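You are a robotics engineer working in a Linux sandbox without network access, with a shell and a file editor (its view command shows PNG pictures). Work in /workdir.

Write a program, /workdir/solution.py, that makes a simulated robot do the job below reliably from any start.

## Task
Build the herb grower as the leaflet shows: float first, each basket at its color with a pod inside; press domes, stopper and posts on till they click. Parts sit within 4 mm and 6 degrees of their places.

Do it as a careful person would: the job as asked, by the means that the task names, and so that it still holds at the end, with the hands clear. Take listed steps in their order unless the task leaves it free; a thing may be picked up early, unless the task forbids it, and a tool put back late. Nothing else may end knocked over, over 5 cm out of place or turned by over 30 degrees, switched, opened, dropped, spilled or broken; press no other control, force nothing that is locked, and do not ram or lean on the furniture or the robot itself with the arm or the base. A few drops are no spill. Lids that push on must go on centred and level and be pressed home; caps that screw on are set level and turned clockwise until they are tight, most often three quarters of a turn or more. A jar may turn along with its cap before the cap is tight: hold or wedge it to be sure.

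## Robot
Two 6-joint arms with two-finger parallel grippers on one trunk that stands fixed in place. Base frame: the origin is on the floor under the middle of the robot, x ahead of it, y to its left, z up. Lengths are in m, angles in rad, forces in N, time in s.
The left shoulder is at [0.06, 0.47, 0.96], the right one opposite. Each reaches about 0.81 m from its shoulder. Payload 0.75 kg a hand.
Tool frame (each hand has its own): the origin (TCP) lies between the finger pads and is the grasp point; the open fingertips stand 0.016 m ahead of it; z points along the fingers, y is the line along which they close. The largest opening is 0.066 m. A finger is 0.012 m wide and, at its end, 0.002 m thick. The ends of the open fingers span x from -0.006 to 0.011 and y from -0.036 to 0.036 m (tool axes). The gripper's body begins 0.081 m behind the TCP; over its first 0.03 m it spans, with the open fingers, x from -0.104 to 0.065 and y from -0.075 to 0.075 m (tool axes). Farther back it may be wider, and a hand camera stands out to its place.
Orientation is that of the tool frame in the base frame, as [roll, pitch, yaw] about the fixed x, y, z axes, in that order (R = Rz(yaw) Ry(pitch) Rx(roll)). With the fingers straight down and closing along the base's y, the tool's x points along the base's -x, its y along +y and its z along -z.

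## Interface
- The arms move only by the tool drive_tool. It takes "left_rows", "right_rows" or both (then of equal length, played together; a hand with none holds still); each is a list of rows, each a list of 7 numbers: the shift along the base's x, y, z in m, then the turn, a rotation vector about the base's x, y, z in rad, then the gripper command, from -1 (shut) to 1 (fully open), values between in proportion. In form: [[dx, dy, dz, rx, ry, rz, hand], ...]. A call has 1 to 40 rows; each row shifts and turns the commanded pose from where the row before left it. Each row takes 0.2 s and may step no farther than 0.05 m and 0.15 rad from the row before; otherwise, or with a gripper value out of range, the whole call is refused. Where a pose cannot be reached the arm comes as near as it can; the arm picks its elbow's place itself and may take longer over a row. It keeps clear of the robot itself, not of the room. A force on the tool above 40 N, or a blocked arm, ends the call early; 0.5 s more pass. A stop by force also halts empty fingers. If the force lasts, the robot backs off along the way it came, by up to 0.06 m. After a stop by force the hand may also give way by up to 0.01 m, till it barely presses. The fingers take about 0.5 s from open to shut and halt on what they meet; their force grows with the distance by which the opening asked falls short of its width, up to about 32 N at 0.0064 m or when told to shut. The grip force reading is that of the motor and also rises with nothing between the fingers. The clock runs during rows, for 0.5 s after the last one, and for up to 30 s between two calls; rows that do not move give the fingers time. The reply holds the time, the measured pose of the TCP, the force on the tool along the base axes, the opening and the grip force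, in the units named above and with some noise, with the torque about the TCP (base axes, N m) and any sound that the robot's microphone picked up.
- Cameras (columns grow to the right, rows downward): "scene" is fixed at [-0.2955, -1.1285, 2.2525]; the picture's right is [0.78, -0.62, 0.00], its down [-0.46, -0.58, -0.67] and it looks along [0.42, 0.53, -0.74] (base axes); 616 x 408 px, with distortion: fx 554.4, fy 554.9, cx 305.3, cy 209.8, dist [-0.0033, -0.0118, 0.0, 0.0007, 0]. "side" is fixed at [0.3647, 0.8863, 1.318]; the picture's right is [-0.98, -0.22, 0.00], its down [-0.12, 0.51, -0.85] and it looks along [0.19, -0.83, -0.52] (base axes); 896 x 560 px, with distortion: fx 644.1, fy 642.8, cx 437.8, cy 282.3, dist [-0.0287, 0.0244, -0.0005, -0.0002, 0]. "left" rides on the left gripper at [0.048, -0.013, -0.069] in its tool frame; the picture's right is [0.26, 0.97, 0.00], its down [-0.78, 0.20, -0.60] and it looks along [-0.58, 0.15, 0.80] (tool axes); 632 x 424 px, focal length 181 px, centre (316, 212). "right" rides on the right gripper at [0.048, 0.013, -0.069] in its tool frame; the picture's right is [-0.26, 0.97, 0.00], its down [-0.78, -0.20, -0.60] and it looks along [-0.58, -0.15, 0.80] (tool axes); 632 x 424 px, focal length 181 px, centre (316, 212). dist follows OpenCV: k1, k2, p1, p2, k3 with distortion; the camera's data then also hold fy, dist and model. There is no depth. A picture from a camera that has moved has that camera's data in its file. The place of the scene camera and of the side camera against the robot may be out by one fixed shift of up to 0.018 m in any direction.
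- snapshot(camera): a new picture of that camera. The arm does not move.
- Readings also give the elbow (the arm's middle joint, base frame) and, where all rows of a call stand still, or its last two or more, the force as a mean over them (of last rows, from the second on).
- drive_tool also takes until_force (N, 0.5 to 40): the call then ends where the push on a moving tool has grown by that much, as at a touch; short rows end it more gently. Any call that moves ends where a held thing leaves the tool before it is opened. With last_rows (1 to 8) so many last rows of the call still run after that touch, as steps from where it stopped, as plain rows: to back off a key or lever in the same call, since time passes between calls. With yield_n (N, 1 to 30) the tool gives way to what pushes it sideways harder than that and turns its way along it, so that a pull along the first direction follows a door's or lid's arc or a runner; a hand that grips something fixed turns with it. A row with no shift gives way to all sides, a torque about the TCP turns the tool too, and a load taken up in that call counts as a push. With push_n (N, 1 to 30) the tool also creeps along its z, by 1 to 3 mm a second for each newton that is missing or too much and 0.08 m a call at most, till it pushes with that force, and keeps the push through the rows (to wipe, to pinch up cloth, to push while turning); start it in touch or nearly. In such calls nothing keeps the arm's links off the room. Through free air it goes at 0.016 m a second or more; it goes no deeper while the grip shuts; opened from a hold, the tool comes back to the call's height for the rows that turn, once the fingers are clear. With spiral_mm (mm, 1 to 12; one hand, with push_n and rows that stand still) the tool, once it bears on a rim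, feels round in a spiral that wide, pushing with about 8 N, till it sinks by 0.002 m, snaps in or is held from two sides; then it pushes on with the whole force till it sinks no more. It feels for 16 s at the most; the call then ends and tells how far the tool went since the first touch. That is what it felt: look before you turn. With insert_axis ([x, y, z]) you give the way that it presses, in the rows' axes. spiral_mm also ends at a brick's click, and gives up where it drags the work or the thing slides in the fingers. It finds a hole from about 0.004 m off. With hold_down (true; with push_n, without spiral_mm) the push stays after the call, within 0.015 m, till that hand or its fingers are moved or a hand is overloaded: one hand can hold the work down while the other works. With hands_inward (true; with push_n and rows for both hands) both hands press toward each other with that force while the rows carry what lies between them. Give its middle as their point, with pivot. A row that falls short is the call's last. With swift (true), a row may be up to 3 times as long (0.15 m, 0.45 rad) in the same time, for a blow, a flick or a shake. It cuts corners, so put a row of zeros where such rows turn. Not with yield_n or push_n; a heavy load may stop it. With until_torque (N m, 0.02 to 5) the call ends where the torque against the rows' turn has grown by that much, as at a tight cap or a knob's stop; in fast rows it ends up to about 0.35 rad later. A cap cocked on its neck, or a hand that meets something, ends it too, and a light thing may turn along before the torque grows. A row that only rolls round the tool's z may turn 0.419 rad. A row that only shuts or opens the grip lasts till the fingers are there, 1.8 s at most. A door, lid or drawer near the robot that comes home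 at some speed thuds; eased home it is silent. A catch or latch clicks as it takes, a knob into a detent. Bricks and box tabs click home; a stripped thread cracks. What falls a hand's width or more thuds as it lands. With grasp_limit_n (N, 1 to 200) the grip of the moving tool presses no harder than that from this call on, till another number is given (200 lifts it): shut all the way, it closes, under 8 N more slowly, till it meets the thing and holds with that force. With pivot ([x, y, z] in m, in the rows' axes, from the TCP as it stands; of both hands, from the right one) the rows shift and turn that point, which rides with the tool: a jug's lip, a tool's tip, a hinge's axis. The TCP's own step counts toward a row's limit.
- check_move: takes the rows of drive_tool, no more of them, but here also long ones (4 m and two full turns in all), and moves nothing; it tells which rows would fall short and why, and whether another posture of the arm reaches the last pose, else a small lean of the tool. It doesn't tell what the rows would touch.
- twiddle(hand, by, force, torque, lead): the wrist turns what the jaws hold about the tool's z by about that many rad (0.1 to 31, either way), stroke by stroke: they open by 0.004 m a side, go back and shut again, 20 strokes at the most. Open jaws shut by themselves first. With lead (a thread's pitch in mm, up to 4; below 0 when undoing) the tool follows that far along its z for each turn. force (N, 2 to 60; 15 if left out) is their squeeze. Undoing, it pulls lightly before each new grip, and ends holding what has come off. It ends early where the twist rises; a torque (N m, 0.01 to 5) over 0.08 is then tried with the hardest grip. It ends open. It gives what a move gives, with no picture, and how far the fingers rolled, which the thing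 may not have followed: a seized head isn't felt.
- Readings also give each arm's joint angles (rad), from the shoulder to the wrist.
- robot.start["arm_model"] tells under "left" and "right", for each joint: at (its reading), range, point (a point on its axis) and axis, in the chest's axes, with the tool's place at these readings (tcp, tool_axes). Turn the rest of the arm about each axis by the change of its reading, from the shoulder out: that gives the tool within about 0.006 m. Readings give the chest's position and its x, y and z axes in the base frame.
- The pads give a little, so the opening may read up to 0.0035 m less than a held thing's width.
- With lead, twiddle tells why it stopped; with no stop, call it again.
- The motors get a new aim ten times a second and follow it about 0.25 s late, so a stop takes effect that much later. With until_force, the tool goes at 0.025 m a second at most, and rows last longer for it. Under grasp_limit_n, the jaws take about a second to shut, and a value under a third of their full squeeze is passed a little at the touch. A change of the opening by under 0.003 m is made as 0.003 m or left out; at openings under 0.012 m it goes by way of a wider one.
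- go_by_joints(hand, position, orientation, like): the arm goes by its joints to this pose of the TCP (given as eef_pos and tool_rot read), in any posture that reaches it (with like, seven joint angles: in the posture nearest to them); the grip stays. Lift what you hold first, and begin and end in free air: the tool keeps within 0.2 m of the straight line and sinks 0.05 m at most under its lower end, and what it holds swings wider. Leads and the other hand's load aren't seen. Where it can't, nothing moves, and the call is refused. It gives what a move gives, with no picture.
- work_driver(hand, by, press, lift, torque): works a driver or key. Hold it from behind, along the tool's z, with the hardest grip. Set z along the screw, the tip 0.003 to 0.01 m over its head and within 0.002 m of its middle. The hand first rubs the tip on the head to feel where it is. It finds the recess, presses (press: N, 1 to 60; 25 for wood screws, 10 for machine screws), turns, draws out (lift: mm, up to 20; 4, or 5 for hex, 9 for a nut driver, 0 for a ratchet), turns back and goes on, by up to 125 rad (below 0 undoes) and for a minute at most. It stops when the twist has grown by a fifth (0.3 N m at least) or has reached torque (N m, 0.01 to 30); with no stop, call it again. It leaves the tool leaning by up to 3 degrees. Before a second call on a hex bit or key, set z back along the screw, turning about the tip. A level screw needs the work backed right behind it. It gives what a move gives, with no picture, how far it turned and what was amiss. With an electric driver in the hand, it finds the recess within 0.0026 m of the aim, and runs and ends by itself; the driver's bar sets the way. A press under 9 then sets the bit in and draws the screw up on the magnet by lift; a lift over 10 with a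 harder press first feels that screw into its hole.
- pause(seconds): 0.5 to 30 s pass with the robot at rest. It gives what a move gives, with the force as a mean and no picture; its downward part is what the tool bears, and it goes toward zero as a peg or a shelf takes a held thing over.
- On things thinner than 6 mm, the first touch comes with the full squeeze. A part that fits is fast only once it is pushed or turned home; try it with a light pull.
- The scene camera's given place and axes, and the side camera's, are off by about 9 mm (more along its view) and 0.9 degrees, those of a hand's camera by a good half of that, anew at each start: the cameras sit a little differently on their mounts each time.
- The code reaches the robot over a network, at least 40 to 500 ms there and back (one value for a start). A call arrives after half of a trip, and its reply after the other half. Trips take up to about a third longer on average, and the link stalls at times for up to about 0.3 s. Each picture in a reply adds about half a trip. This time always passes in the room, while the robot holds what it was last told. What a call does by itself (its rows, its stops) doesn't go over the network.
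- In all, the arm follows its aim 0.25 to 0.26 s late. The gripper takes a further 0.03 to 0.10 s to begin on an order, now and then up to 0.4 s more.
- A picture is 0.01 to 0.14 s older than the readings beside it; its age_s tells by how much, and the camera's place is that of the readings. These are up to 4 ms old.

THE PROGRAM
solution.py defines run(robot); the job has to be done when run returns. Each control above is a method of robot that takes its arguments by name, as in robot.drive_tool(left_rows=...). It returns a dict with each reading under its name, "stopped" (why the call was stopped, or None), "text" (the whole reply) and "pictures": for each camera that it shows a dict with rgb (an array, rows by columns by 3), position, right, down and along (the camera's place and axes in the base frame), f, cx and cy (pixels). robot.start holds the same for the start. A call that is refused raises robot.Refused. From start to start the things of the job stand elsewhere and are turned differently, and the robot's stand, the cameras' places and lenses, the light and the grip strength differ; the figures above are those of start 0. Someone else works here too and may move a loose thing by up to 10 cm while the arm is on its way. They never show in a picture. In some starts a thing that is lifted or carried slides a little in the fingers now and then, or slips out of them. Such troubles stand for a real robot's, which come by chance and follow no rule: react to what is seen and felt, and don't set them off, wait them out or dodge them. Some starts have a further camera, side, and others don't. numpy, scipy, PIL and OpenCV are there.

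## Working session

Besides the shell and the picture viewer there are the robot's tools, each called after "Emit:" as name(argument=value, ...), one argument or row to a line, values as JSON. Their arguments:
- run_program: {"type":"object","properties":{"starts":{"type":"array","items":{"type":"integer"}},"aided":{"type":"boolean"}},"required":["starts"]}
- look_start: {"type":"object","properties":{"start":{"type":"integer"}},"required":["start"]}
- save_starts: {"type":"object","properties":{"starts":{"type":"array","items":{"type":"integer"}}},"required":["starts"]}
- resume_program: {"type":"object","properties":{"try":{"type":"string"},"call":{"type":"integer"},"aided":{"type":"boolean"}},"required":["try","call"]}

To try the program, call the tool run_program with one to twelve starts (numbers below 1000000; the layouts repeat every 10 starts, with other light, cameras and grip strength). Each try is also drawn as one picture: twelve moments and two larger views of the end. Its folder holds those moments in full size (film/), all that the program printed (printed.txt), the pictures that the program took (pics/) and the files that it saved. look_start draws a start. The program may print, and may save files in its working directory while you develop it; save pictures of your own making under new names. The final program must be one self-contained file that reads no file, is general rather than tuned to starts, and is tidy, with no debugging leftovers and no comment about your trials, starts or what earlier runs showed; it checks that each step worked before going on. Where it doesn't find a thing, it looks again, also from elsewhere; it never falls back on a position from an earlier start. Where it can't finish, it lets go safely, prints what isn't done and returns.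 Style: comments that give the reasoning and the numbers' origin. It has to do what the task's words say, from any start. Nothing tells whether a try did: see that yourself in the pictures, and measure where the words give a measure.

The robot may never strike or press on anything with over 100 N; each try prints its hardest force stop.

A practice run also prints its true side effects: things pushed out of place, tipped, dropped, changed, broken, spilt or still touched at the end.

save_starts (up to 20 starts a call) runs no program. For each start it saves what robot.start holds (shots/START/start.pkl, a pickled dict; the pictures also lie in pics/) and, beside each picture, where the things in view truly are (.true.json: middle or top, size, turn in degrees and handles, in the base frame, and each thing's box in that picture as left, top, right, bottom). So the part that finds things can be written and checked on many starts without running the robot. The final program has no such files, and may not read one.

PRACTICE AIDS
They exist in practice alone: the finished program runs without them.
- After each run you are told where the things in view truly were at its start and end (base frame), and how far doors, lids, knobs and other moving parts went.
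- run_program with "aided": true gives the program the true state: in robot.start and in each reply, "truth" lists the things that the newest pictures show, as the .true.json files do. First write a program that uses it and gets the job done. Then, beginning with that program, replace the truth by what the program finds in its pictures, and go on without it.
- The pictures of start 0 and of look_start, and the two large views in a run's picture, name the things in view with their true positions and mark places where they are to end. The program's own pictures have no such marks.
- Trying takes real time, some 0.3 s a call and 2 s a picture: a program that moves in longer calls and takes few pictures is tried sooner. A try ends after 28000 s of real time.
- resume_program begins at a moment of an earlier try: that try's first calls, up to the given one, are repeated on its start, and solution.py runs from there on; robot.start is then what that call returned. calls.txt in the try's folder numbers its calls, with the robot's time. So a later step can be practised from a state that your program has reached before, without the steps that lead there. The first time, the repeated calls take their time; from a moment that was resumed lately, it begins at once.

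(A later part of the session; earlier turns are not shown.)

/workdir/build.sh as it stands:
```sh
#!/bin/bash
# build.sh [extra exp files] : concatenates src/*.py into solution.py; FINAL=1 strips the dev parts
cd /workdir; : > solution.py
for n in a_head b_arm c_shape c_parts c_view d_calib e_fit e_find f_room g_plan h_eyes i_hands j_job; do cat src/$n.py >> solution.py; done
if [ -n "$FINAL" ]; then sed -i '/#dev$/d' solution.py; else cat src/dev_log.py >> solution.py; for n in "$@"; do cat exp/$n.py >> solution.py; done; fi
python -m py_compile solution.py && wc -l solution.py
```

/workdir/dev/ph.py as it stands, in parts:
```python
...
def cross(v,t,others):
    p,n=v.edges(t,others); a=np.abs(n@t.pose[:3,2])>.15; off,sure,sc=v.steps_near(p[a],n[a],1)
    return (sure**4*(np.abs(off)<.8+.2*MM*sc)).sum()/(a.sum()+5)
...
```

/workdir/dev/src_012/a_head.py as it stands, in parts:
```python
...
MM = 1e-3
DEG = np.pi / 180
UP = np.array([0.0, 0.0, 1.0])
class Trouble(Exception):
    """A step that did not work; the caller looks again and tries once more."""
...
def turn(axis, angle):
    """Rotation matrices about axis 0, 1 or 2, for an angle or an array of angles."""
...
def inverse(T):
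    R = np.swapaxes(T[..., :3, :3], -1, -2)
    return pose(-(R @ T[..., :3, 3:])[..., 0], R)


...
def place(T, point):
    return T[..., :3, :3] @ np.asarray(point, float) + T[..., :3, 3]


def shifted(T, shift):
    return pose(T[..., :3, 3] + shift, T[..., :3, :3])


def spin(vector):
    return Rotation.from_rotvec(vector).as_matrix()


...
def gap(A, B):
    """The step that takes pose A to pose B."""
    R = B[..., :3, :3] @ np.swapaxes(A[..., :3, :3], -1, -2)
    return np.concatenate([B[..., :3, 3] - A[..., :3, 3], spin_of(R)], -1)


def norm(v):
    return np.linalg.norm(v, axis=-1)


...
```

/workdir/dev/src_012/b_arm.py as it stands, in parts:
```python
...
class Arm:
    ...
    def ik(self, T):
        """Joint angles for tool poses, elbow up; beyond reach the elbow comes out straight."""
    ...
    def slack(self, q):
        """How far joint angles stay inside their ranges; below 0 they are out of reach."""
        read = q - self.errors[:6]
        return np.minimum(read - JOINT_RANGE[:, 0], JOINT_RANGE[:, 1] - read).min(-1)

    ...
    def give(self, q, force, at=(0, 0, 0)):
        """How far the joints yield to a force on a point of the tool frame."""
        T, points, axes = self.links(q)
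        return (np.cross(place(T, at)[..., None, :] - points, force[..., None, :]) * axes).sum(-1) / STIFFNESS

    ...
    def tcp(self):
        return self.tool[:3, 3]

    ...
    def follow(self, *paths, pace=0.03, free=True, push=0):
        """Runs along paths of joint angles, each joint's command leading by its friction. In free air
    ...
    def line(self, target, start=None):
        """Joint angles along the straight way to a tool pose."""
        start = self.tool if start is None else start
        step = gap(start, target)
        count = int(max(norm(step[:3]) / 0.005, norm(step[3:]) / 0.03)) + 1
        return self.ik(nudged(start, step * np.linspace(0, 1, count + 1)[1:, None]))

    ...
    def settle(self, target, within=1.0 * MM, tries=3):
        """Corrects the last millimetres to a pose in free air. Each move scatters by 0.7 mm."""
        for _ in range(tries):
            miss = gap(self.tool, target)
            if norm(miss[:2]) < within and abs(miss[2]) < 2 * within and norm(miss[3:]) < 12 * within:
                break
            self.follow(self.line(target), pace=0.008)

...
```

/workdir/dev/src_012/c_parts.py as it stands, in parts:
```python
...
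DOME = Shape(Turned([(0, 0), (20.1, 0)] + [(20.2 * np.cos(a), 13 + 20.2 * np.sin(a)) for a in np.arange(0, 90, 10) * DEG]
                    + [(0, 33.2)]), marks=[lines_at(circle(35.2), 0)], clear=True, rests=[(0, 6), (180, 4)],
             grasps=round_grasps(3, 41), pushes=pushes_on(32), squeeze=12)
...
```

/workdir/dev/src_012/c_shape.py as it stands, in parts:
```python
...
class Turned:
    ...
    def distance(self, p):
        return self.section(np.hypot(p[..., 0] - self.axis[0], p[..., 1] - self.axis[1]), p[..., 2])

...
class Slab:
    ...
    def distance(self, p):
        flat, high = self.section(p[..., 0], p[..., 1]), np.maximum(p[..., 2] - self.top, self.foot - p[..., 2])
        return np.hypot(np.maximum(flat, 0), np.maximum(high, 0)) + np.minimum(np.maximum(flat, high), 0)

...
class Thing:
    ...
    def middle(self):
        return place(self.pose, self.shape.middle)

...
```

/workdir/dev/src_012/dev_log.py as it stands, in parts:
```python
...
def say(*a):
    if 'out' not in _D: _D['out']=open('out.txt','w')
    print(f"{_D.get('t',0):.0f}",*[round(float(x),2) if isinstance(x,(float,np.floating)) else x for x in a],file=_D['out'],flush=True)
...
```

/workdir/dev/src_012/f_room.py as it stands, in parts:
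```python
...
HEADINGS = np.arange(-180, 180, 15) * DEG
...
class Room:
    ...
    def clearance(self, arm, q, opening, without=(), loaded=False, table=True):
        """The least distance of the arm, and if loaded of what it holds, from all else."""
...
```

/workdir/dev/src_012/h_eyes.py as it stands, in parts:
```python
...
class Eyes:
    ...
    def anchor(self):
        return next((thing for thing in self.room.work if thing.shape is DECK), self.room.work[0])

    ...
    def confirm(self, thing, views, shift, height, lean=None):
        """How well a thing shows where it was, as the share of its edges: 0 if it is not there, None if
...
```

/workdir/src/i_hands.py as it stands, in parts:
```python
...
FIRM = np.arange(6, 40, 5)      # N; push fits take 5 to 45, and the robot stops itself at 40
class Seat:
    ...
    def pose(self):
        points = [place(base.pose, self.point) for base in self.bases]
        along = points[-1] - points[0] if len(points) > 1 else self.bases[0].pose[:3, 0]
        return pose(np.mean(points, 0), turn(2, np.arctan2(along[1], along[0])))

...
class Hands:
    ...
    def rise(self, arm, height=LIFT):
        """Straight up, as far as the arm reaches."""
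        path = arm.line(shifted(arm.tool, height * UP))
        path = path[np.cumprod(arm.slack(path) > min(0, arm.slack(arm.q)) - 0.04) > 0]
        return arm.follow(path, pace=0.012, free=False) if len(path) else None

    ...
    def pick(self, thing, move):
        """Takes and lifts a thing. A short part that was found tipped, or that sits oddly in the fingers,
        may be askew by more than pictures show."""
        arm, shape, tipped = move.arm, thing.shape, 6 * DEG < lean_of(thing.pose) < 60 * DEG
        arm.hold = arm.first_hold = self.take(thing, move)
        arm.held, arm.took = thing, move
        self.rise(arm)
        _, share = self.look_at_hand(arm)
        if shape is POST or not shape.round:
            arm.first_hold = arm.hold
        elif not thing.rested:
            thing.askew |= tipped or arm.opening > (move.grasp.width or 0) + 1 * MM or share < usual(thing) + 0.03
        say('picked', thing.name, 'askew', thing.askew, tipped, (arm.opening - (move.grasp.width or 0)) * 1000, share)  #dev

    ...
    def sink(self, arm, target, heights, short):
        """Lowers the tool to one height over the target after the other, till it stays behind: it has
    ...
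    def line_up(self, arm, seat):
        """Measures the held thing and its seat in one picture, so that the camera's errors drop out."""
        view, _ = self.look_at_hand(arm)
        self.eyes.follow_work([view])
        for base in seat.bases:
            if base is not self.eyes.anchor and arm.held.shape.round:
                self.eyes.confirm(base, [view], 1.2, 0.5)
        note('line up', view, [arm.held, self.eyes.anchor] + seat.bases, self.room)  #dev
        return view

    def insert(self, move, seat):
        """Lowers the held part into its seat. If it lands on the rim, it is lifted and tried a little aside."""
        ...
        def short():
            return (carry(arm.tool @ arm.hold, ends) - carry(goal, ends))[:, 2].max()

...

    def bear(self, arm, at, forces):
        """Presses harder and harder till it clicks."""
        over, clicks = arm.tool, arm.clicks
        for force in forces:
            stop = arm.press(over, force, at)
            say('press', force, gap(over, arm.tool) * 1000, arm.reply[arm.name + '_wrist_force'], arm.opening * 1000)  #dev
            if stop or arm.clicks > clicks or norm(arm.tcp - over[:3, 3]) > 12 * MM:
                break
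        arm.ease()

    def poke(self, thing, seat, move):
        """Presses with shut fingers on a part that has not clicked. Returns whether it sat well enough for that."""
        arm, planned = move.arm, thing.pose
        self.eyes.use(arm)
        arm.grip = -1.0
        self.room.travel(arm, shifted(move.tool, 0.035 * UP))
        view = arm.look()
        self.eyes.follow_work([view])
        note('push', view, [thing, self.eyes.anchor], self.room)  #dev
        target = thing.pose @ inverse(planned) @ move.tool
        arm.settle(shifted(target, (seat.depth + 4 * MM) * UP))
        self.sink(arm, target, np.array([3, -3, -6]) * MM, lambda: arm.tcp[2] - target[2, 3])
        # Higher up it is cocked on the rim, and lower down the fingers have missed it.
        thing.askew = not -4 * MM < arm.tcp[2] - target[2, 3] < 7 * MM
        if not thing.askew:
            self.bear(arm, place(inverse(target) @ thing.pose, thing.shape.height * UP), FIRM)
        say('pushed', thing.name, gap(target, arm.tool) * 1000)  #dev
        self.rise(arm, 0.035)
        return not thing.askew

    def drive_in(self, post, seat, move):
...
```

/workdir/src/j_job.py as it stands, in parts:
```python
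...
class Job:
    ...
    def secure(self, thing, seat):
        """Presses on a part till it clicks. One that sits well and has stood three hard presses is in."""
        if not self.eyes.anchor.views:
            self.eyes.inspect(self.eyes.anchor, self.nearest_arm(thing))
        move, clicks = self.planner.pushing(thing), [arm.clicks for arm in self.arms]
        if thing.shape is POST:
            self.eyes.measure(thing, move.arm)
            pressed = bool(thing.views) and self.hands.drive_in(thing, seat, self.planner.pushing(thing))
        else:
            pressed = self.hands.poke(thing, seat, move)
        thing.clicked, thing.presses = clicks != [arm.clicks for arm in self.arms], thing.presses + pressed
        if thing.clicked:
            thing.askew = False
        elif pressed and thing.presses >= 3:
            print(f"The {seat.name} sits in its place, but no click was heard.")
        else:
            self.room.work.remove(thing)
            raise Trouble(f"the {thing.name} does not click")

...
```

```bash
cd /workdir && python - <<'E'
import sys; sys.path.insert(0,'dev'); from ed import *
sub('i_hands','''            if base is not self.eyes.anchor and arm.held.shape.round:
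                self.eyes.confirm(base, [view], 1.2, 0.5)
''','''            if base is not self.eyes.anchor and arm.held.shape.round and self.eyes.confirm(base, [view], 1.2, 0.5) == 0:
                raise Trouble(f"the {base.name} is not in its place")
''')
sub('i_hands','''        thing.askew = not -4 * MM < arm.tcp[2] - target[2, 3] < 7 * MM
        if not thing.askew:
            self.bear(arm, place(inverse(target) @ thing.pose, thing.shape.height * UP), FIRM)
        say('pushed', thing.name, gap(target, arm.tool) * 1000)  #dev
        self.rise(arm, 0.035)
        return not thing.askew
''','''        sits = -4 * MM < arm.tcp[2] - target[2, 3] < 7 * MM
        if sits:
            self.bear(arm, place(inverse(target) @ thing.pose, thing.shape.height * UP), FIRM)
        # Unless it has clicked, it is set anew if it stays high, as a wedged one does by 5 mm, or after two presses.
        thing.askew = not sits or arm.tcp[2] - target[2, 3] > 2.5 * MM or thing.presses == 1
        say('pushed', thing.name, gap(target, arm.tool) * 1000)  #dev
        self.rise(arm, 0.035)
        return sits
''')
sub('j_job','elif pressed and thing.presses >= 3:','elif pressed and thing.presses >= 3 and not thing.askew:')
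sub('i_hands','''        arm.held, arm.took = thing, move
        self.rise(arm)
''','''        arm.held, arm.took = thing, move
        if shape is DOME and self.eyes.anchor.distance(thing.middle[None], 1)[0] < 0.04:
            self.wriggle(arm, arm.tool, 2 * MM, 20 * MM, 5 * MM)       # wedged on its basket, it would take that along
        self.rise(arm)
''')
sub('i_hands','''    def bear(self''','''    def wriggle(self, arm, target, start, end, radius):
        """Goes from one height over the target to another in five turns of a helix."""
        phase = np.linspace(0, 1, 121)[1:, None]
        way = np.minimum(10 * phase, 8 * (1 - phase)).clip(0, 1) * turn(2, 10 * np.pi * phase[:, 0])[:, :, 0]
        q = arm.ik(shifted(target, radius * way + (start + (end - start) * phase) * UP))
        arm.follow(q + arm.give(q, 0.4 * way), pace=0.8 * radius, free=False)

    def bear(self''')
E
cat > exp/dome.py <<'E'

ONLY=[1,2,4]
_mount,_lower=Job.mount,Hands.lower
_X={'n':None}
def _m(self,thing,seat):
    if thing.shape is DOME:
        if _X['n'] is None: _X['n']=int(abs(self.arms[0].errors[0])*1e7)%4; _X['rng']=np.random.default_rng(int(abs(self.arms[0].errors[1])*1e7))
        _X['n']+=1; _X['v']=_X['n']%4; DOME.squeeze=(12,32,12,20)[_X['v']]; _X['first']=True
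    return _mount(self,thing,seat)
def _l(self,arm,target,seat):
    if arm.held.shape is not DOME: return _lower(self,arm,target,seat)
    v=_X['v']
    if _X['first']:
        _X['first']=False; target=shifted(target,2*MM*turn(2,_X['rng'].uniform(0,6.283))[:,0])
        above=shifted(target,18*MM*UP); arm.follow(arm.line(above),pace=.004); arm.settle(above,within=.7*MM)
    say('variant',v,arm.opening*1000)
    goal=target@arm.hold; short=lambda: arm.tcp[2]-target[2,3]
    if v in(0,3):
        self.wriggle(arm,target,13.5*MM,4*MM,3*MM)
    elif v==2:
        def P(u,d,z,a): return pose(goal[:3,3]+d*MM*u+z*MM*UP,spin(a*DEG*np.cross(UP,u))@goal[:3,:3])@inverse(arm.hold)
        us=turn(2,HEADINGS[::2])[:,:,0]
        def sc(u):
            q=arm.ik(np.array([P(u,3.5,11.5,12),P(u,-2.5,11.5,12)])); return min(arm.slack(q).min(),.1)*10+min(self.room.clearance(arm,q,arm.opening,seat.bases).min()/MM,3)+arm.ik(P(u,3.5,11.5,12))[2]
        u=max(us,key=sc)
        arm.follow(arm.line(P(u,3.5,20,12)),pace=.006); arm.settle(P(u,3.5,20,12))
        W=[P(u,3.5,11.5,12),P(u,-2.5,11.5,12),P(u,-2.5,7.8,0),P(u,0,4,0)]
        arm.follow(*[arm.line(b,a) for a,b in zip([None]+W,W)],pace=.0025,free=False)
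    else:
        self.sink(arm,target,[6*MM],short)
    say('mid',short()*1000)
    self.sink(arm,target,np.array([2,-3,-6])*MM,short)
    if short()<seat.slack+2*MM: self.bear(arm, arm.hold[:3, 3], np.arange(4.5, 0.45 * DOME.squeeze, 4.5))
    say('short', short() * 1000, gap(target, arm.tool) * 1000)
    return short()<seat.slack and norm(gap(target, arm.tool)[:2]) < 6 * MM
Job.mount,Hands.lower=_m,_l
E
./build.sh dome; cat dev/fake2.py | head -50
```

```text
2336 solution.py
# kinematic stand-in with blind vision stubs: catches plain bugs in planning/handling. usage: fake2.py 20 21 ..
import sys,os,pickle,numpy as np,time
sys.path.insert(0,'/workdir/dev')
from fake import *
D='/tmp/f'+sys.argv[1]; os.makedirs(D,exist_ok=True); os.chdir(D)
for k in('pose','norm','UP','MM','DEG','lean_of'): globals()[k]=G[k]
def go(s):
    r=R(f'/workdir/runs/007_start{s}'); F=pickle.load(open(f'/workdir/runs/007_start{s}/found.pkl','rb')); G['_D'].clear()
    for p in r.start['pictures'].values(): p['rgb']=np.zeros((424,632,3),np.uint8)
    def stock(j):
        by={}
        for n,T in F: by.setdefault(n,[]).append(T)
        for n,L in dict(trough=[j.trough],deck=[j.deck],lamp=[j.lamp],float=[j.float],stopper=[j.stopper],pod=j.pods,dome=j.domes,post=j.posts,small=j.trays[:1],large=j.trays[1:],leaflet=[j.leaflet],**{c:[b] for c,b in zip(G['COLOURS'],j.baskets)}).items():
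            for t,T in zip(L,by[n]):
                t.pose=T; t.pose=G['levelled'](t); j.room.things.append(t)
        j.room.table=np.mean([t.pose[2,3] for t in j.trays]); j.room.work=[j.trough]
        t=j.stopper; on=j.room.distance((t.middle*[1,1,0]+(j.room.table+.004)*UP)[None],[t],False)[0]<0
        t.pose=t.shape.resting(t.middle*[1,1,0]+(j.room.table+.008*on)*UP,*((np.pi/2,np.arctan2(t.pose[1,2],t.pose[0,2])) if s in(25,26) else ()))
        if j.lamp.pose[:3,0]@j.deck.pose[:3,0]<0: j.lamp.pose=j.lamp.pose@pose(R=G['turn'](2,np.pi))
        for a in j.arms: a.paints=np.float32(list(G['PAINTS'].values())); j.hands.rise(a,max(1.04-a.tcp[2],.005))
    G['Job'].take_stock=stock
    G['fit']=lambda t,*a,**k:1.; G['likeness']=lambda *a:.5; G['guesses']=lambda *a:[]
    take=G.setdefault('_take',G['Hands'].take)
    def take2(h,t,m): r.w=m.grasp.width or .03; return take(h,t,m)
    G['Hands'].take=take2
    drive=r.drive_tool
    def d2(**kw):
        o=drive(**kw)
        for h in r.a:
            if o[h+'_grip_width']<1e-4: o[h+'_grip_width']=r.w
        o['text']='heard: snap' if np.random.rand()<.15 else ''; return o
    r.drive_tool=d2; G['note']=lambda *a:0
    t=time.time(); G['run'](r); print(s,'sim',round(r.t),'cpu',round(time.time()-t)); os.system(f"grep -v '!' out.txt > out{s}.txt; grep -E 'TROUBLE|pull|improv' out{s}.txt")
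for s in sys.argv[1:]: go(int(s))
```

Emit:
run_program(
  starts=[76,77,78,79,80,81,82,83,84,85,94,104],
  aided=true,
)

```text
start 76: the program ran to its end; ended at 1366 s after 557 calls; force stops 0; side effects: none; picture: runs/013_start76/film.png
truly, at the start (base frame, m): stoneware trough middle [0.551, 0.208, 0.773], turned -131.0 degrees; level float middle [0.558, -0.005, 0.79], turned 153.0 degrees; planting deck middle [0.52, 0.589, 0.761], turned 4.0 degrees; green seed basket middle [0.563, -0.203, 0.781], turned -89.0 degrees; peat pod middle [0.383, -0.147, 0.771], turned 168.0 degrees; purple seed basket middle [0.411, -0.205, 0.781], turned -89.0 degrees; peat pod middle [0.486, -0.134, 0.771], turned -89.0 degrees; yellow seed basket middle [0.639, -0.202, 0.781], turned -89.0 degrees; peat pod middle [0.562, -0.133, 0.771], turned -89.0 degrees; red seed basket middle [0.487, -0.204, 0.781], turned -89.0 degrees; peat pod middle [0.638, -0.132, 0.771], turned -89.0 degrees; lamp bar middle [0.527, 0.482, 0.768], turned 4.0 degrees; humidity dome middle [0.38, -0.08, 0.764], turned -129.0 degrees; humidity dome middle [0.485, -0.067, 0.764], turned -89.0 degrees; humidity dome middle [0.561, -0.066, 0.764], turned -89.0 degrees; humidity dome middle [0.653, -0.034, 0.764], turned 32.0 degrees
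truly, at the end (base frame, m): stoneware trough middle [0.55, 0.21, 0.773], turned -131.0 degrees; level float middle [0.558, -0.005, 0.79], turned 153.0 degrees; planting deck middle [0.551, 0.209, 0.807], turned -131.0 degrees; green seed basket middle [0.623, 0.279, 0.801], turned 93.0 degrees; peat pod middle [0.383, -0.146, 0.771], turned 168.0 degrees; purple seed basket middle [0.588, 0.239, 0.801], turned -51.0 degrees; peat pod middle [0.486, -0.134, 0.771], turned -89.0 degrees; yellow seed basket middle [0.553, 0.201, 0.801], turned -176.0 degrees; peat pod middle [0.562, -0.133, 0.771], turned -89.0 degrees; red seed basket middle [0.519, 0.161, 0.801], turned -26.0 degrees; peat pod middle [0.638, -0.132, 0.771], turned -90.0 degrees; lamp bar middle [0.527, 0.482, 0.768], turned 4.0 degrees; humidity dome middle [0.623, 0.279, 0.834], turned -53.0 degrees; humidity dome middle [0.588, 0.239, 0.834], turned -9.0 degrees; humidity dome middle [0.553, 0.201, 0.834], turned -45.0 degrees; humidity dome middle [0.519, 0.161, 0.834], turned 74.0 degrees

start 77: the program ran to its end; ended at 1380 s after 605 calls; force stops 0; side effects: none; picture: runs/013_start77/film.png
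truly, at the start (base frame, m): stoneware trough middle [0.502, 0.202, 0.773], turned -26.0 degrees; level float middle [0.562, 0.067, 0.753], turned 27.0 degrees; planting deck middle [0.522, 0.588, 0.761], turned 1.0 degrees; green seed basket middle [0.559, -0.202, 0.781], turned -90.0 degrees; peat pod middle [0.409, -0.056, 0.771], turned 96.0 degrees; purple seed basket middle [0.407, -0.201, 0.781], turned -90.0 degrees; peat pod middle [0.457, -0.122, 0.771], turned 44.0 degrees; yellow seed basket middle [0.727, -0.263, 0.757], turned -116.0 degrees; peat pod middle [0.511, -0.125, 0.771], turned -130.0 degrees; red seed basket middle [0.483, -0.202, 0.781], turned -90.0 degrees; peat pod middle [0.668, -0.141, 0.771], turned -116.0 degrees; lamp bar middle [0.525, 0.481, 0.768], turned 1.0 degrees; humidity dome middle [0.349, -0.073, 0.762], turned -15.0 degrees; humidity dome middle [0.484, -0.065, 0.764], turned -90.0 degrees; humidity dome middle [0.56, -0.065, 0.764], turned -90.0 degrees; humidity dome middle [0.661, -0.036, 0.764], turned -170.0 degrees
truly, at the end (base frame, m): stoneware trough middle [0.501, 0.202, 0.773], turned -25.0 degrees; level float middle [0.562, 0.067, 0.753], turned 27.0 degrees; planting deck middle [0.502, 0.202, 0.807], turned -25.0 degrees; green seed basket middle [0.416, 0.25, 0.801], turned 50.0 degrees; peat pod middle [0.409, -0.056, 0.771], turned 96.0 degrees; purple seed basket middle [0.463, 0.229, 0.801], turned 69.0 degrees; peat pod middle [0.457, -0.122, 0.771], turned 44.0 degrees; yellow seed basket middle [0.51, 0.206, 0.801], turned 80.0 degrees; peat pod middle [0.511, -0.125, 0.771], turned -130.0 degrees; red seed basket middle [0.556, 0.184, 0.801], turned 169.0 degrees; peat pod middle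 [0.668, -0.141, 0.771], turned -116.0 degrees; lamp bar middle [0.525, 0.481, 0.768], turned 1.0 degrees; humidity dome middle [0.416, 0.25, 0.834], turned -38.0 degrees; humidity dome middle [0.463, 0.229, 0.834], turned 60.0 degrees; humidity dome middle [0.51, 0.206, 0.834], turned 61.0 degrees; humidity dome middle [0.556, 0.184, 0.834], turned 134.0 degrees
solution.py:1801: RuntimeWarning: invalid value encountered in arccos
  say('down', gap(arm.tool, target) * 1000, 'tilt', np.degrees(np.arccos(-target[2, 2])))  #dev

start 78: the program ran to its end; ended at 1404 s after 626 calls; force stops 0; side effects: none; picture: runs/013_start78/film.png
truly, at the start (base frame, m): stoneware trough middle [0.55, 0.199, 0.773], turned -175.0 degrees; level float middle [0.564, 0.014, 0.79], turned -10.0 degrees; planting deck middle [0.521, 0.587, 0.761], turned 0.0 degrees; green seed basket middle [0.559, -0.197, 0.781], turned -90.0 degrees; peat pod middle [0.407, -0.127, 0.771], turned -90.0 degrees; purple seed basket middle [0.407, -0.197, 0.781], turned -90.0 degrees; peat pod middle [0.516, -0.128, 0.771], turned -79.0 degrees; yellow seed basket middle [0.685, -0.279, 0.758], turned 5.0 degrees; peat pod middle [0.559, -0.127, 0.771], turned -90.0 degrees; red seed basket middle [0.483, -0.197, 0.781], turned -90.0 degrees; peat pod middle [0.626, -0.154, 0.771], turned 151.0 degrees; lamp bar middle [0.521, 0.48, 0.768], turned 0.0 degrees; humidity dome middle [0.393, -0.064, 0.764], turned 32.0 degrees; humidity dome middle [0.483, -0.06, 0.764], turned -90.0 degrees; humidity dome middle [0.559, -0.06, 0.764], turned -90.0 degrees; humidity dome middle [0.634, -0.08, 0.764], turned 18.0 degrees
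truly, at the end (base frame, m): stoneware trough middle [0.549, 0.202, 0.773], turned -174.0 degrees; level float middle [0.564, 0.014, 0.79], turned -10.0 degrees; planting deck middle [0.549, 0.201, 0.807], turned -174.0 degrees; green seed basket middle [0.65, 0.203, 0.801], turned -69.0 degrees; peat pod middle [0.407, -0.127, 0.771], turned -90.0 degrees; purple seed basket middle [0.598, 0.197, 0.801], turned -67.0 degrees; peat pod middle [0.516, -0.128, 0.771], turned -79.0 degrees; yellow seed basket middle [0.545, 0.192, 0.801], turned -17.0 degrees; peat pod middle [0.559, -0.127, 0.771], turned -90.0 degrees; red seed basket middle [0.495, 0.187, 0.801], turned -73.0 degrees; peat pod middle [0.626, -0.154, 0.771], turned 154.0 degrees; lamp bar middle [0.521, 0.48, 0.768], turned 0.0 degrees; humidity dome middle [0.65, 0.203, 0.834], turned 38.0 degrees; humidity dome middle [0.598, 0.197, 0.834], turned 90.0 degrees; humidity dome middle [0.545, 0.192, 0.834], turned -105.0 degrees; humidity dome middle [0.495, 0.187, 0.834], turned 20.0 degrees

start 79: the program ran to its end; ended at 985 s after 460 calls; force stops 1, the hardest at 40 N; side effects: grower basket1 on the floor; picture: runs/013_start79/film.png
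truly, at the start (base frame, m): stoneware trough middle [0.489, 0.088, 0.773], turned 44.0 degrees; level float middle [0.581, -0.145, 0.79], turned -80.0 degrees; planting deck middle [0.571, 0.437, 0.761], turned 0.0 degrees; green seed basket middle [0.602, -0.355, 0.781], turned -91.0 degrees; peat pod middle [0.451, -0.282, 0.771], turned -91.0 degrees; purple seed basket middle [0.45, -0.352, 0.781], turned -91.0 degrees; peat pod middle [0.527, -0.283, 0.771], turned -91.0 degrees; yellow seed basket middle [0.756, -0.324, 0.758], turned 139.0 degrees; peat pod middle [0.603, -0.285, 0.771], turned -91.0 degrees; red seed basket middle [0.526, -0.353, 0.781], turned -91.0 degrees; peat pod middle [0.714, -0.306, 0.771], turned 128.0 degrees; lamp bar middle [0.571, 0.33, 0.768], turned 0.0 degrees; humidity dome middle [0.467, -0.226, 0.764], turned 161.0 degrees; humidity dome middle [0.529, -0.216, 0.764], turned -91.0 degrees; humidity dome middle [0.605, -0.218, 0.764], turned -91.0 degrees; humidity dome middle [0.681, -0.219, 0.764], turned -91.0 degrees
truly, at the end (base frame, m): stoneware trough middle [0.478, 0.108, 0.773], turned 31.0 degrees; level float middle [0.581, -0.145, 0.79], turned -80.0 degrees; planting deck middle [0.481, 0.105, 0.811], turned 28.0 degrees; green seed basket middle [0.389, 0.065, 0.803], turned 1.0 degrees; peat pod middle [0.451, -0.282, 0.771], turned -91.0 degrees; purple seed basket middle [0.344, -0.013, 0.018], turned -164.0 degrees; peat pod middle [0.527, -0.283, 0.771], turned -91.0 degrees; yellow seed basket middle [0.48, 0.115, 0.804], turned 71.0 degrees; peat pod middle [0.603, -0.285, 0.771], turned -91.0 degrees; red seed basket middle [0.526, 0.14, 0.805], turned -78.0 degrees; peat pod middle [0.714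, -0.306, 0.771], turned 128.0 degrees; lamp bar middle [0.571, 0.33, 0.768], turned 0.0 degrees; humidity dome middle [0.388, 0.066, 0.836], turned -177.0 degrees; humidity dome middle [0.412, -0.069, 0.756], turned -165.0 degrees; humidity dome middle [0.605, -0.218, 0.764], turned -91.0 degrees; humidity dome middle [0.681, -0.219, 0.764], turned -91.0 degrees
Stopped because the purple basket is not in its place. Not done: dome on the purple basket, dome on the yellow basket, dome on the red basket.

start 80: the program ran to its end; ended at 1497 s after 721 calls; force stops 1, the hardest at 40 N; side effects: grower basket0 on the floor; picture: runs/013_start80/film.png
truly, at the start (base frame, m): stoneware trough middle [0.559, 0.074, 0.773], turned 27.0 degrees; level float middle [0.561, -0.13, 0.79], turned -98.0 degrees; planting deck middle [0.571, 0.437, 0.761], turned 0.0 degrees; green seed basket middle [0.665, -0.387, 0.769], turned -19.0 degrees; peat pod middle [0.457, -0.257, 0.771], turned -90.0 degrees; purple seed basket middle [0.457, -0.327, 0.781], turned -90.0 degrees; peat pod middle [0.533, -0.257, 0.771], turned -90.0 degrees; yellow seed basket middle [0.769, -0.345, 0.758], turned -129.0 degrees; peat pod middle [0.581, -0.26, 0.771], turned 80.0 degrees; red seed basket middle [0.533, -0.327, 0.781], turned -90.0 degrees; peat pod middle [0.685, -0.257, 0.771], turned -90.0 degrees; lamp bar middle [0.571, 0.33, 0.768], turned 0.0 degrees; humidity dome middle [0.457, -0.19, 0.764], turned -90.0 degrees; humidity dome middle [0.533, -0.19, 0.764], turned -90.0 degrees; humidity dome middle [0.609, -0.19, 0.764], turned -90.0 degrees; humidity dome middle [0.719, -0.176, 0.764], turned 108.0 degrees
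truly, at the end (base frame, m): stoneware trough middle [0.496, 0.132, 0.773], turned 27.0 degrees; level float middle [0.561, -0.13, 0.79], turned -98.0 degrees; planting deck middle [0.497, 0.131, 0.81], turned 27.0 degrees; green seed basket middle [0.026, -0.243, 0.044], turned -132.0 degrees; peat pod middle [0.457, -0.257, 0.771], turned -90.0 degrees; purple seed basket middle [1.063, 0.325, 0.512], turned -49.0 degrees; peat pod middle [0.533, -0.257, 0.771], turned -90.0 degrees; yellow seed basket middle [0.442, 0.279, 0.766], turned -25.0 degrees; peat pod middle [0.581, -0.26, 0.771], turned 80.0 degrees; red seed basket middle [0.544, 0.163, 0.804], turned -55.0 degrees; peat pod middle [0.685, -0.257, 0.771], turned -90.0 degrees; lamp bar middle [0.571, 0.33, 0.768], turned 0.0 degrees; humidity dome middle [0.002, -0.221, 0.044], turned 48.0 degrees; humidity dome middle [1.087, 0.346, 0.512], turned 131.0 degrees; humidity dome middle [0.433, 0.248, 0.772], turned -15.0 degrees; humidity dome middle [0.547, 0.164, 0.843], turned -99.0 degrees

start 81: the program ran to its end; ended at 1777 s after 676 calls; force stops 1, the hardest at 40 N; side effects: none; picture: runs/013_start81/film.png
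truly, at the start (base frame, m): stoneware trough middle [0.497, 0.064, 0.773], turned -37.0 degrees; level float middle [0.62, -0.147, 0.79], turned 109.0 degrees; planting deck middle [0.571, 0.437, 0.761], turned 0.0 degrees; green seed basket middle [0.609, -0.347, 0.781], turned -90.0 degrees; peat pod middle [0.412, -0.271, 0.771], turned -2.0 degrees; purple seed basket middle [0.457, -0.347, 0.781], turned -90.0 degrees; peat pod middle [0.496, -0.291, 0.771], turned -178.0 degrees; yellow seed basket middle [0.685, -0.347, 0.781], turned -90.0 degrees; peat pod middle [0.609, -0.277, 0.771], turned -90.0 degrees; red seed basket middle [0.533, -0.347, 0.781], turned -90.0 degrees; peat pod middle [0.724, -0.28, 0.771], turned 167.0 degrees; lamp bar middle [0.571, 0.33, 0.768], turned 0.0 degrees; humidity dome middle [0.457, -0.21, 0.764], turned -90.0 degrees; humidity dome middle [0.533, -0.21, 0.764], turned -90.0 degrees; humidity dome middle [0.609, -0.21, 0.764], turned -90.0 degrees; humidity dome middle [0.685, -0.21, 0.764], turned -90.0 degrees
truly, at the end (base frame, m): stoneware trough middle [0.473, 0.112, 0.773], turned 5.0 degrees; level float middle [0.62, -0.147, 0.79], turned 109.0 degrees; planting deck middle [0.472, 0.111, 0.807], turned 5.0 degrees; green seed basket middle [0.372, 0.11, 0.801], turned 81.0 degrees; peat pod middle [0.412, -0.271, 0.771], turned -2.0 degrees; purple seed basket middle [0.423, 0.114, 0.801], turned 64.0 degrees; peat pod middle [0.496, -0.291, 0.771], turned -178.0 degrees; yellow seed basket middle [0.475, 0.118, 0.801], turned -160.0 degrees; peat pod middle [0.609, -0.277, 0.771], turned -90.0 degrees; red seed basket middle [0.527, 0.123, 0.801], turned -74.0 degrees; peat pod middle [0.724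, -0.28, 0.771], turned 167.0 degrees; lamp bar middle [0.571, 0.33, 0.768], turned 0.0 degrees; humidity dome middle [0.372, 0.11, 0.834], turned 92.0 degrees; humidity dome middle [0.423, 0.114, 0.834], turned -39.0 degrees; humidity dome middle [0.475, 0.118, 0.834], turned 123.0 degrees; humidity dome middle [0.527, 0.123, 0.834], turned 14.0 degrees

start 82: the program ran to its end; ended at 1030 s after 496 calls; force stops 1, the hardest at 151 N; side effects: none; picture: runs/013_start82/film.png
truly, at the start (base frame, m): stoneware trough middle [0.572, 0.001, 0.773], turned -133.0 degrees; level float middle [0.649, -0.194, 0.79], turned 100.0 degrees; planting deck middle [0.623, 0.389, 0.761], turned 1.0 degrees; green seed basket middle [0.659, -0.397, 0.781], turned -90.0 degrees; peat pod middle [0.535, -0.359, 0.772], turned -82.0 degrees; purple seed basket middle [0.418, -0.379, 0.754], turned 96.0 degrees; peat pod middle [0.583, -0.327, 0.771], turned -90.0 degrees; yellow seed basket middle [0.735, -0.397, 0.781], turned -90.0 degrees; peat pod middle [0.627, -0.319, 0.771], turned -7.0 degrees; red seed basket middle [0.583, -0.397, 0.781], turned -90.0 degrees; peat pod middle [0.761, -0.341, 0.771], turned 155.0 degrees; lamp bar middle [0.626, 0.282, 0.768], turned 1.0 degrees; humidity dome middle [0.501, -0.282, 0.764], turned 17.0 degrees; humidity dome middle [0.583, -0.26, 0.764], turned -90.0 degrees; humidity dome middle [0.659, -0.26, 0.764], turned -90.0 degrees; humidity dome middle [0.736, -0.283, 0.764], turned -160.0 degrees
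truly, at the end (base frame, m): stoneware trough middle [0.47, 0.034, 0.773], turned -109.0 degrees; level float middle [0.649, -0.194, 0.79], turned 100.0 degrees; planting deck middle [0.47, 0.034, 0.807], turned -110.0 degrees; green seed basket middle [0.512, 0.125, 0.801], turned -5.0 degrees; peat pod middle [0.535, -0.359, 0.772], turned -82.0 degrees; purple seed basket middle [0.493, 0.077, 0.801], turned -8.0 degrees; peat pod middle [0.583, -0.327, 0.771], turned -90.0 degrees; yellow seed basket middle [0.477, 0.028, 0.801], turned -45.0 degrees; peat pod middle [0.627, -0.319, 0.771], turned -7.0 degrees; red seed basket middle [0.458, -0.02, 0.801], turned -40.0 degrees; peat pod middle [0.761, -0.341, 0.771], turned 155.0 degrees; lamp bar middle [0.626, 0.282, 0.768], turned 1.0 degrees; humidity dome middle [0.512, 0.125, 0.834], turned 150.0 degrees; humidity dome middle [0.493, 0.077, 0.834], turned 15.0 degrees; humidity dome middle [0.477, 0.028, 0.834], turned -67.0 degrees; humidity dome middle [0.458, -0.02, 0.834], turned -170.0 degrees

start 83: the program ran to its end; ended at 1450 s after 632 calls; force stops 0; side effects: none; picture: runs/013_start83/film.png
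truly, at the start (base frame, m): stoneware trough middle [0.491, 0.167, 0.773], turned -140.0 degrees; level float middle [0.612, -0.057, 0.79], turned -86.0 degrees; planting deck middle [0.521, 0.537, 0.761], turned 0.0 degrees; green seed basket middle [0.587, -0.251, 0.781], turned -86.0 degrees; peat pod middle [0.385, -0.19, 0.771], turned 175.0 degrees; purple seed basket middle [0.436, -0.261, 0.781], turned -86.0 degrees; peat pod middle [0.452, -0.134, 0.771], turned -7.0 degrees; yellow seed basket middle [0.663, -0.245, 0.781], turned -86.0 degrees; peat pod middle [0.582, -0.181, 0.771], turned -86.0 degrees; red seed basket middle [0.511, -0.256, 0.781], turned -86.0 degrees; peat pod middle [0.658, -0.176, 0.771], turned -86.0 degrees; lamp bar middle [0.521, 0.43, 0.768], turned 0.0 degrees; humidity dome middle [0.38, -0.122, 0.764], turned -41.0 degrees; humidity dome middle [0.502, -0.119, 0.764], turned -86.0 degrees; humidity dome middle [0.559, -0.093, 0.764], turned 167.0 degrees; humidity dome middle [0.653, -0.109, 0.764], turned -86.0 degrees
truly, at the end (base frame, m): stoneware trough middle [0.495, 0.169, 0.773], turned -141.0 degrees; level float middle [0.612, -0.057, 0.79], turned -86.0 degrees; planting deck middle [0.495, 0.169, 0.807], turned -140.0 degrees; green seed basket middle [0.578, 0.226, 0.801], turned 142.0 degrees; peat pod middle [0.385, -0.19, 0.771], turned 175.0 degrees; purple seed basket middle [0.538, 0.193, 0.801], turned 144.0 degrees; peat pod middle [0.452, -0.134, 0.771], turned -7.0 degrees; yellow seed basket middle [0.497, 0.16, 0.801], turned -83.0 degrees; peat pod middle [0.582, -0.181, 0.771], turned -86.0 degrees; red seed basket middle [0.458, 0.126, 0.801], turned -92.0 degrees; peat pod middle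 [0.658, -0.175, 0.771], turned -86.0 degrees; lamp bar middle [0.521, 0.43, 0.768], turned 0.0 degrees; humidity dome middle [0.578, 0.226, 0.834], turned 159.0 degrees; humidity dome middle [0.538, 0.193, 0.834], turned -152.0 degrees; humidity dome middle [0.497, 0.16, 0.834], turned -154.0 degrees; humidity dome middle [0.458, 0.126, 0.834], turned 26.0 degrees

start 84: the program ran to its end; ended at 1245 s after 614 calls; force stops 0; side effects: none; picture: runs/013_start84/film.png
truly, at the start (base frame, m): stoneware trough middle [0.538, 0.169, 0.773], turned -151.0 degrees; level float middle [0.591, -0.038, 0.79], turned -111.0 degrees; planting deck middle [0.571, 0.537, 0.761], turned 0.0 degrees; green seed basket middle [0.609, -0.247, 0.781], turned -90.0 degrees; peat pod middle [0.422, -0.195, 0.771], turned 45.0 degrees; purple seed basket middle [0.457, -0.247, 0.781], turned -90.0 degrees; peat pod middle [0.533, -0.177, 0.771], turned -90.0 degrees; yellow seed basket middle [0.78, -0.282, 0.757], turned -113.0 degrees; peat pod middle [0.585, -0.188, 0.771], turned -7.0 degrees; red seed basket middle [0.533, -0.247, 0.781], turned -90.0 degrees; peat pod middle [0.685, -0.177, 0.771], turned -90.0 degrees; lamp bar middle [0.571, 0.43, 0.768], turned 0.0 degrees; humidity dome middle [0.4, -0.114, 0.762], turned -161.0 degrees; humidity dome middle [0.553, -0.092, 0.764], turned 6.0 degrees; humidity dome middle [0.609, -0.11, 0.764], turned -90.0 degrees; humidity dome middle [0.685, -0.11, 0.764], turned -90.0 degrees
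truly, at the end (base frame, m): stoneware trough middle [0.537, 0.17, 0.773], turned -150.0 degrees; level float middle [0.591, -0.038, 0.79], turned -111.0 degrees; planting deck middle [0.537, 0.17, 0.807], turned -151.0 degrees; green seed basket middle [0.628, 0.212, 0.801], turned -6.0 degrees; peat pod middle [0.422, -0.195, 0.771], turned 45.0 degrees; purple seed basket middle [0.584, 0.186, 0.801], turned -136.0 degrees; peat pod middle [0.533, -0.177, 0.771], turned -90.0 degrees; yellow seed basket middle [0.537, 0.16, 0.801], turned 14.0 degrees; peat pod middle [0.585, -0.188, 0.771], turned -7.0 degrees; red seed basket middle [0.493, 0.135, 0.801], turned -76.0 degrees; peat pod middle [0.685, -0.177, 0.771], turned -90.0 degrees; lamp bar middle [0.571, 0.43, 0.768], turned 0.0 degrees; humidity dome middle [0.628, 0.212, 0.834], turned 14.0 degrees; humidity dome middle [0.584, 0.186, 0.834], turned -26.0 degrees; humidity dome middle [0.537, 0.16, 0.834], turned -140.0 degrees; humidity dome middle [0.493, 0.135, 0.834], turned -64.0 degrees

start 85: the program ran to its end; ended at 1367 s after 575 calls; force stops 0; side effects: none; picture: runs/013_start85/film.png
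truly, at the start (base frame, m): stoneware trough middle [0.591, 0.194, 0.773], turned -157.0 degrees; level float middle [0.65, -0.059, 0.79], turned -90.0 degrees; planting deck middle [0.571, 0.537, 0.761], turned 0.0 degrees; green seed basket middle [0.613, -0.251, 0.781], turned -90.0 degrees; peat pod middle [0.488, -0.181, 0.771], turned 48.0 degrees; purple seed basket middle [0.461, -0.252, 0.781], turned -90.0 degrees; peat pod middle [0.537, -0.182, 0.771], turned -90.0 degrees; yellow seed basket middle [0.689, -0.251, 0.781], turned -90.0 degrees; peat pod middle [0.613, -0.181, 0.771], turned -90.0 degrees; red seed basket middle [0.537, -0.252, 0.781], turned -90.0 degrees; peat pod middle [0.689, -0.181, 0.771], turned -90.0 degrees; lamp bar middle [0.571, 0.43, 0.768], turned 0.0 degrees; humidity dome middle [0.427, -0.083, 0.764], turned -67.0 degrees; humidity dome middle [0.536, -0.115, 0.764], turned -90.0 degrees; humidity dome middle [0.612, -0.114, 0.764], turned -90.0 degrees; humidity dome middle [0.688, -0.114, 0.764], turned -90.0 degrees
truly, at the end (base frame, m): stoneware trough middle [0.518, 0.227, 0.773], turned -142.0 degrees; level float middle [0.65, -0.059, 0.79], turned -90.0 degrees; planting deck middle [0.518, 0.226, 0.807], turned -142.0 degrees; green seed basket middle [0.601, 0.28, 0.801], turned 23.0 degrees; peat pod middle [0.488, -0.181, 0.771], turned 48.0 degrees; purple seed basket middle [0.562, 0.249, 0.801], turned -41.0 degrees; peat pod middle [0.537, -0.182, 0.771], turned -90.0 degrees; yellow seed basket middle [0.519, 0.217, 0.801], turned -51.0 degrees; peat pod middle [0.613, -0.182, 0.771], turned -90.0 degrees; red seed basket middle [0.478, 0.184, 0.801], turned -68.0 degrees; peat pod middle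 [0.689, -0.181, 0.771], turned -90.0 degrees; lamp bar middle [0.571, 0.43, 0.768], turned 0.0 degrees; humidity dome middle [0.601, 0.28, 0.834], turned 96.0 degrees; humidity dome middle [0.562, 0.249, 0.834], turned 22.0 degrees; humidity dome middle [0.519, 0.217, 0.834], turned -52.0 degrees; humidity dome middle [0.478, 0.184, 0.834], turned -58.0 degrees

start 94: the program ran to its end; ended at 655 s after 303 calls; force stops 0; side effects: none; picture: runs/013_start94/film.png
truly, at the start (base frame, m): stoneware trough middle [0.538, 0.169, 0.773], turned -151.0 degrees; level float middle [0.591, -0.038, 0.79], turned -111.0 degrees; planting deck middle [0.571, 0.537, 0.761], turned 0.0 degrees; green seed basket middle [0.609, -0.247, 0.781], turned -90.0 degrees; peat pod middle [0.422, -0.195, 0.771], turned 45.0 degrees; purple seed basket middle [0.457, -0.247, 0.781], turned -90.0 degrees; peat pod middle [0.533, -0.177, 0.771], turned -90.0 degrees; yellow seed basket middle [0.78, -0.282, 0.757], turned -113.0 degrees; peat pod middle [0.585, -0.188, 0.771], turned -7.0 degrees; red seed basket middle [0.533, -0.247, 0.781], turned -90.0 degrees; peat pod middle [0.685, -0.177, 0.771], turned -90.0 degrees; lamp bar middle [0.571, 0.43, 0.768], turned 0.0 degrees; humidity dome middle [0.4, -0.114, 0.762], turned -161.0 degrees; humidity dome middle [0.553, -0.092, 0.764], turned 6.0 degrees; humidity dome middle [0.609, -0.11, 0.764], turned -90.0 degrees; humidity dome middle [0.685, -0.11, 0.764], turned -90.0 degrees
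truly, at the end (base frame, m): stoneware trough middle [0.537, 0.171, 0.773], turned -150.0 degrees; level float middle [0.591, -0.038, 0.79], turned -111.0 degrees; planting deck middle [0.538, 0.171, 0.807], turned -150.0 degrees; green seed basket middle [0.63, 0.213, 0.801], turned -18.0 degrees; peat pod middle [0.422, -0.195, 0.771], turned 45.0 degrees; purple seed basket middle [0.584, 0.188, 0.801], turned -148.0 degrees; peat pod middle [0.533, -0.177, 0.771], turned -90.0 degrees; yellow seed basket middle [0.775, -0.214, 0.758], turned 74.0 degrees; peat pod middle [0.585, -0.188, 0.771], turned -7.0 degrees; red seed basket middle [0.494, 0.135, 0.801], turned -115.0 degrees; peat pod middle [0.685, -0.177, 0.771], turned -90.0 degrees; lamp bar middle [0.571, 0.43, 0.768], turned 0.0 degrees; humidity dome middle [0.4, -0.114, 0.762], turned -161.0 degrees; humidity dome middle [0.553, -0.092, 0.764], turned 6.0 degrees; humidity dome middle [0.609, -0.11, 0.764], turned -90.0 degrees; humidity dome middle [0.685, -0.11, 0.764], turned -90.0 degrees
Stopped because no hand can get at the yellow basket. Not done: yellow basket, dome on the green basket, dome on the purple basket, dome on the yellow basket, dome on the red basket.

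start 104: the program ran to its end; ended at 773 s after 345 calls; force stops 0; side effects: none; picture: runs/013_start104/film.png
truly, at the start (base frame, m): stoneware trough middle [0.538, 0.169, 0.773], turned -151.0 degrees; level float middle [0.591, -0.038, 0.79], turned -111.0 degrees; planting deck middle [0.571, 0.537, 0.761], turned 0.0 degrees; green seed basket middle [0.609, -0.247, 0.781], turned -90.0 degrees; peat pod middle [0.422, -0.195, 0.771], turned 45.0 degrees; purple seed basket middle [0.457, -0.247, 0.781], turned -90.0 degrees; peat pod middle [0.533, -0.177, 0.771], turned -90.0 degrees; yellow seed basket middle [0.78, -0.281, 0.757], turned -113.0 degrees; peat pod middle [0.585, -0.188, 0.771], turned -7.0 degrees; red seed basket middle [0.533, -0.247, 0.781], turned -90.0 degrees; peat pod middle [0.685, -0.177, 0.771], turned -90.0 degrees; lamp bar middle [0.571, 0.43, 0.768], turned 0.0 degrees; humidity dome middle [0.4, -0.114, 0.762], turned -161.0 degrees; humidity dome middle [0.553, -0.092, 0.764], turned 6.0 degrees; humidity dome middle [0.609, -0.11, 0.764], turned -90.0 degrees; humidity dome middle [0.685, -0.11, 0.764], turned -90.0 degrees
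truly, at the end (base frame, m): stoneware trough middle [0.537, 0.171, 0.773], turned -150.0 degrees; level float middle [0.591, -0.038, 0.79], turned -111.0 degrees; planting deck middle [0.536, 0.17, 0.807], turned -150.0 degrees; green seed basket middle [0.628, 0.212, 0.801], turned 68.0 degrees; peat pod middle [0.422, -0.195, 0.771], turned 45.0 degrees; purple seed basket middle [0.583, 0.186, 0.801], turned -128.0 degrees; peat pod middle [0.533, -0.177, 0.771], turned -90.0 degrees; yellow seed basket middle [0.802, -0.281, 0.757], turned -138.0 degrees; peat pod middle [0.585, -0.188, 0.771], turned -7.0 degrees; red seed basket middle [0.492, 0.136, 0.801], turned 159.0 degrees; peat pod middle [0.685, -0.177, 0.771], turned -90.0 degrees; lamp bar middle [0.571, 0.43, 0.768], turned 0.0 degrees; humidity dome middle [0.4, -0.114, 0.762], turned -161.0 degrees; humidity dome middle [0.553, -0.092, 0.764], turned 6.0 degrees; humidity dome middle [0.609, -0.11, 0.764], turned -90.0 degrees; humidity dome middle [0.685, -0.11, 0.764], turned -90.0 degrees
Stopped because no hand can get at the yellow basket. Not done: yellow basket, dome on the green basket, dome on the purple basket, dome on the yellow basket, dome on the red basket.
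```

```bash
cd /workdir; for s in 79 80 81 82; do echo == $s; grep -n -B7 -A3 "stopped.*force\|stopped.*blocked" runs/013_start$s/out.txt | cut -c1-200 | head -14; done
```

```text
== 79
340-808 in hand dome 0 0.72 0.47 first 0.72 0.47 [-0.5 -0.2 -0.6] [-0.3  0.   0.3] w 40.3
341-808   [97] held
342-808 confirm deck 0.93 1 [-2.4 -2.2  0.1] [0. 0. 0.]
343-808 confirm green basket 0.82 0.74 [-0.2 -0.2  0. ] [ 0.  -0.  -0.7]
344-808   [97] line up
345-811 above (0, 0) [ 0.2 -0.3 18.  -1.6  0.1 -2.4] tilt 19.83
346-812 variant 2 40.3
347:818    ! 366 stopped in row 13 (right hand): the force on the tool passed its limit at 40 N (the readings are from after the stop); the commanded pose is now the measured one
348-818 mid 7.23
349-822    ! 367 heard: thud
350-822 lower 2.0 -0.44 [-0.4 -0.6 -0.4 -3.9  7.5 -6. ] [-9.8, -16.1, 0.6]
== 80
454-1056 shut dome 39.8 41.0 33.3 [-0.7 -0.5  0.4 -0.3  2.9  0.2]
455-1070 in hand dome 0 0.58 0.15 first 0.58 0.15 [-0.5  0.1 -0.6] [-0.9  0.1 -0.2] w 39.8
456-1070   [121] held
457-1070 picked dome askew True False -1.2 0.58
458-1070 place dome left False 1.73
459-1079 in hand dome 4 0.62 0.85 first 0.43 0.64 [-1.8  0.5 -9.1] [ 2.  19.4 -0.2] w 39.8
460-1079   [122] held
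461:1084    ! 506 stopped in row 5 (left hand): the force on the tool passed its limit at 40 N (the readings are from after the stop); the commanded pose is now the measured one
462-1084 lower 3.0 26.72 [  2.    3.2  26.7  -6.6  17.7 -43.1] [-1.3, 0.9, 1.5]
463-1084 set down [  2.    3.2  26.7  -6.6  17.7 -43.1] [426. 200. 740.]
464-1090 confirm dome 0.66 1 [ 2.3  1.6 -0.1] [ 0.  -0.   0.2]
== 81
379-1136 lower 3.0 6.82 [ 1.9 -0.4  6.8 -4.8 -6.6  4.8] [2.1, -2.5, 10.0]
380-1138 lower 3.0 6.83 [ 1.8 -0.2  6.8 -4.5 -3.9 -0.4] [-5.9, 8.3, 6.4]
381-1139 press 6 [ 0.5 -0.2 -0.2 -3.  -2.6  2.1] [1.3, -0.5, 14.6] 0.0
382-1141 press 11 [ 0.7  0.2 -0.1 -5.7 -2.6  1.9] [0.7, 0.6, 20.4] 0.0
383-1143 press 16 [ 1.6  0.  -0.6 -2.2 -2.   4.1] [-5.4, 9.0, 21.7] 0.0
384-1144 press 21 [ 2.2  0.2 -0.7 -1.  -3.4  5.3] [3.2, -1.4, 35.4] 0.0
385-1146 press 26 [ 3.8  1.4 -2.2 -0.3 -2.7  8.2] [-1.3, 4.4, 36.4] 0.0
386:1148    ! 431 heard: snap | stopped in row 3 (left hand): the force on the tool passed its limit at 40 N (the readings are from after the stop); the commanded pose is now the measured one
387-1148 press 31 [ 1.9  3.2 -7.2  7.9  9.3  9.9] [-2.3, 1.9, 1.2] 0.0
388-1150 pushed dome [ 3.8  3.  -0.3  3.4  5.4  9.4]
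389-1152 ===== dome on the purple basket
== 82
461-1010 confirm deck 0.96 1 [0.4 1.2 0.1] [ 0. -0.  0.]
462-1010   [109] push
463-1014 lower 3.0 5.51 [ 0.4 -0.1  5.5  3.9 -1.1 -4. ] [3.7, 3.0, 6.5]
464-1015 lower -3.0 6.03 [  1.    1.8   6.   12.3 -12.4   4.2] [4.8, 5.9, 15.5]
465-1017 press 6 [-1.1 -0.7 -0.7 -4.8  1.9  1.5] [4.9, 5.8, 16.8] 0.0
466-1018 press 11 [-1.9 -0.2 -0.7  1.2 10.   8.3] [-3.1, -3.0, 20.5] 0.0
467-1020 press 16 [-5.  -1.3 -3.9 -7.9 17.  -0.2] [4.5, 6.1, 29.0] 0.0
468:1022    ! 493 heard: snap | stopped in row 7 (right hand): the force on the tool passed its limit at 151 N (the readings are from after the stop); the commanded pose is now the measured one
469-1022 press 21 [  3.3 -10.6  -7.8 -13.4  32.9 -29.4] [-0.8, -4.8, 4.8] 0.0
470-1023 pushed dome [  3.4  -8.2  -1.5  -5.7  17.  -19.6]
```

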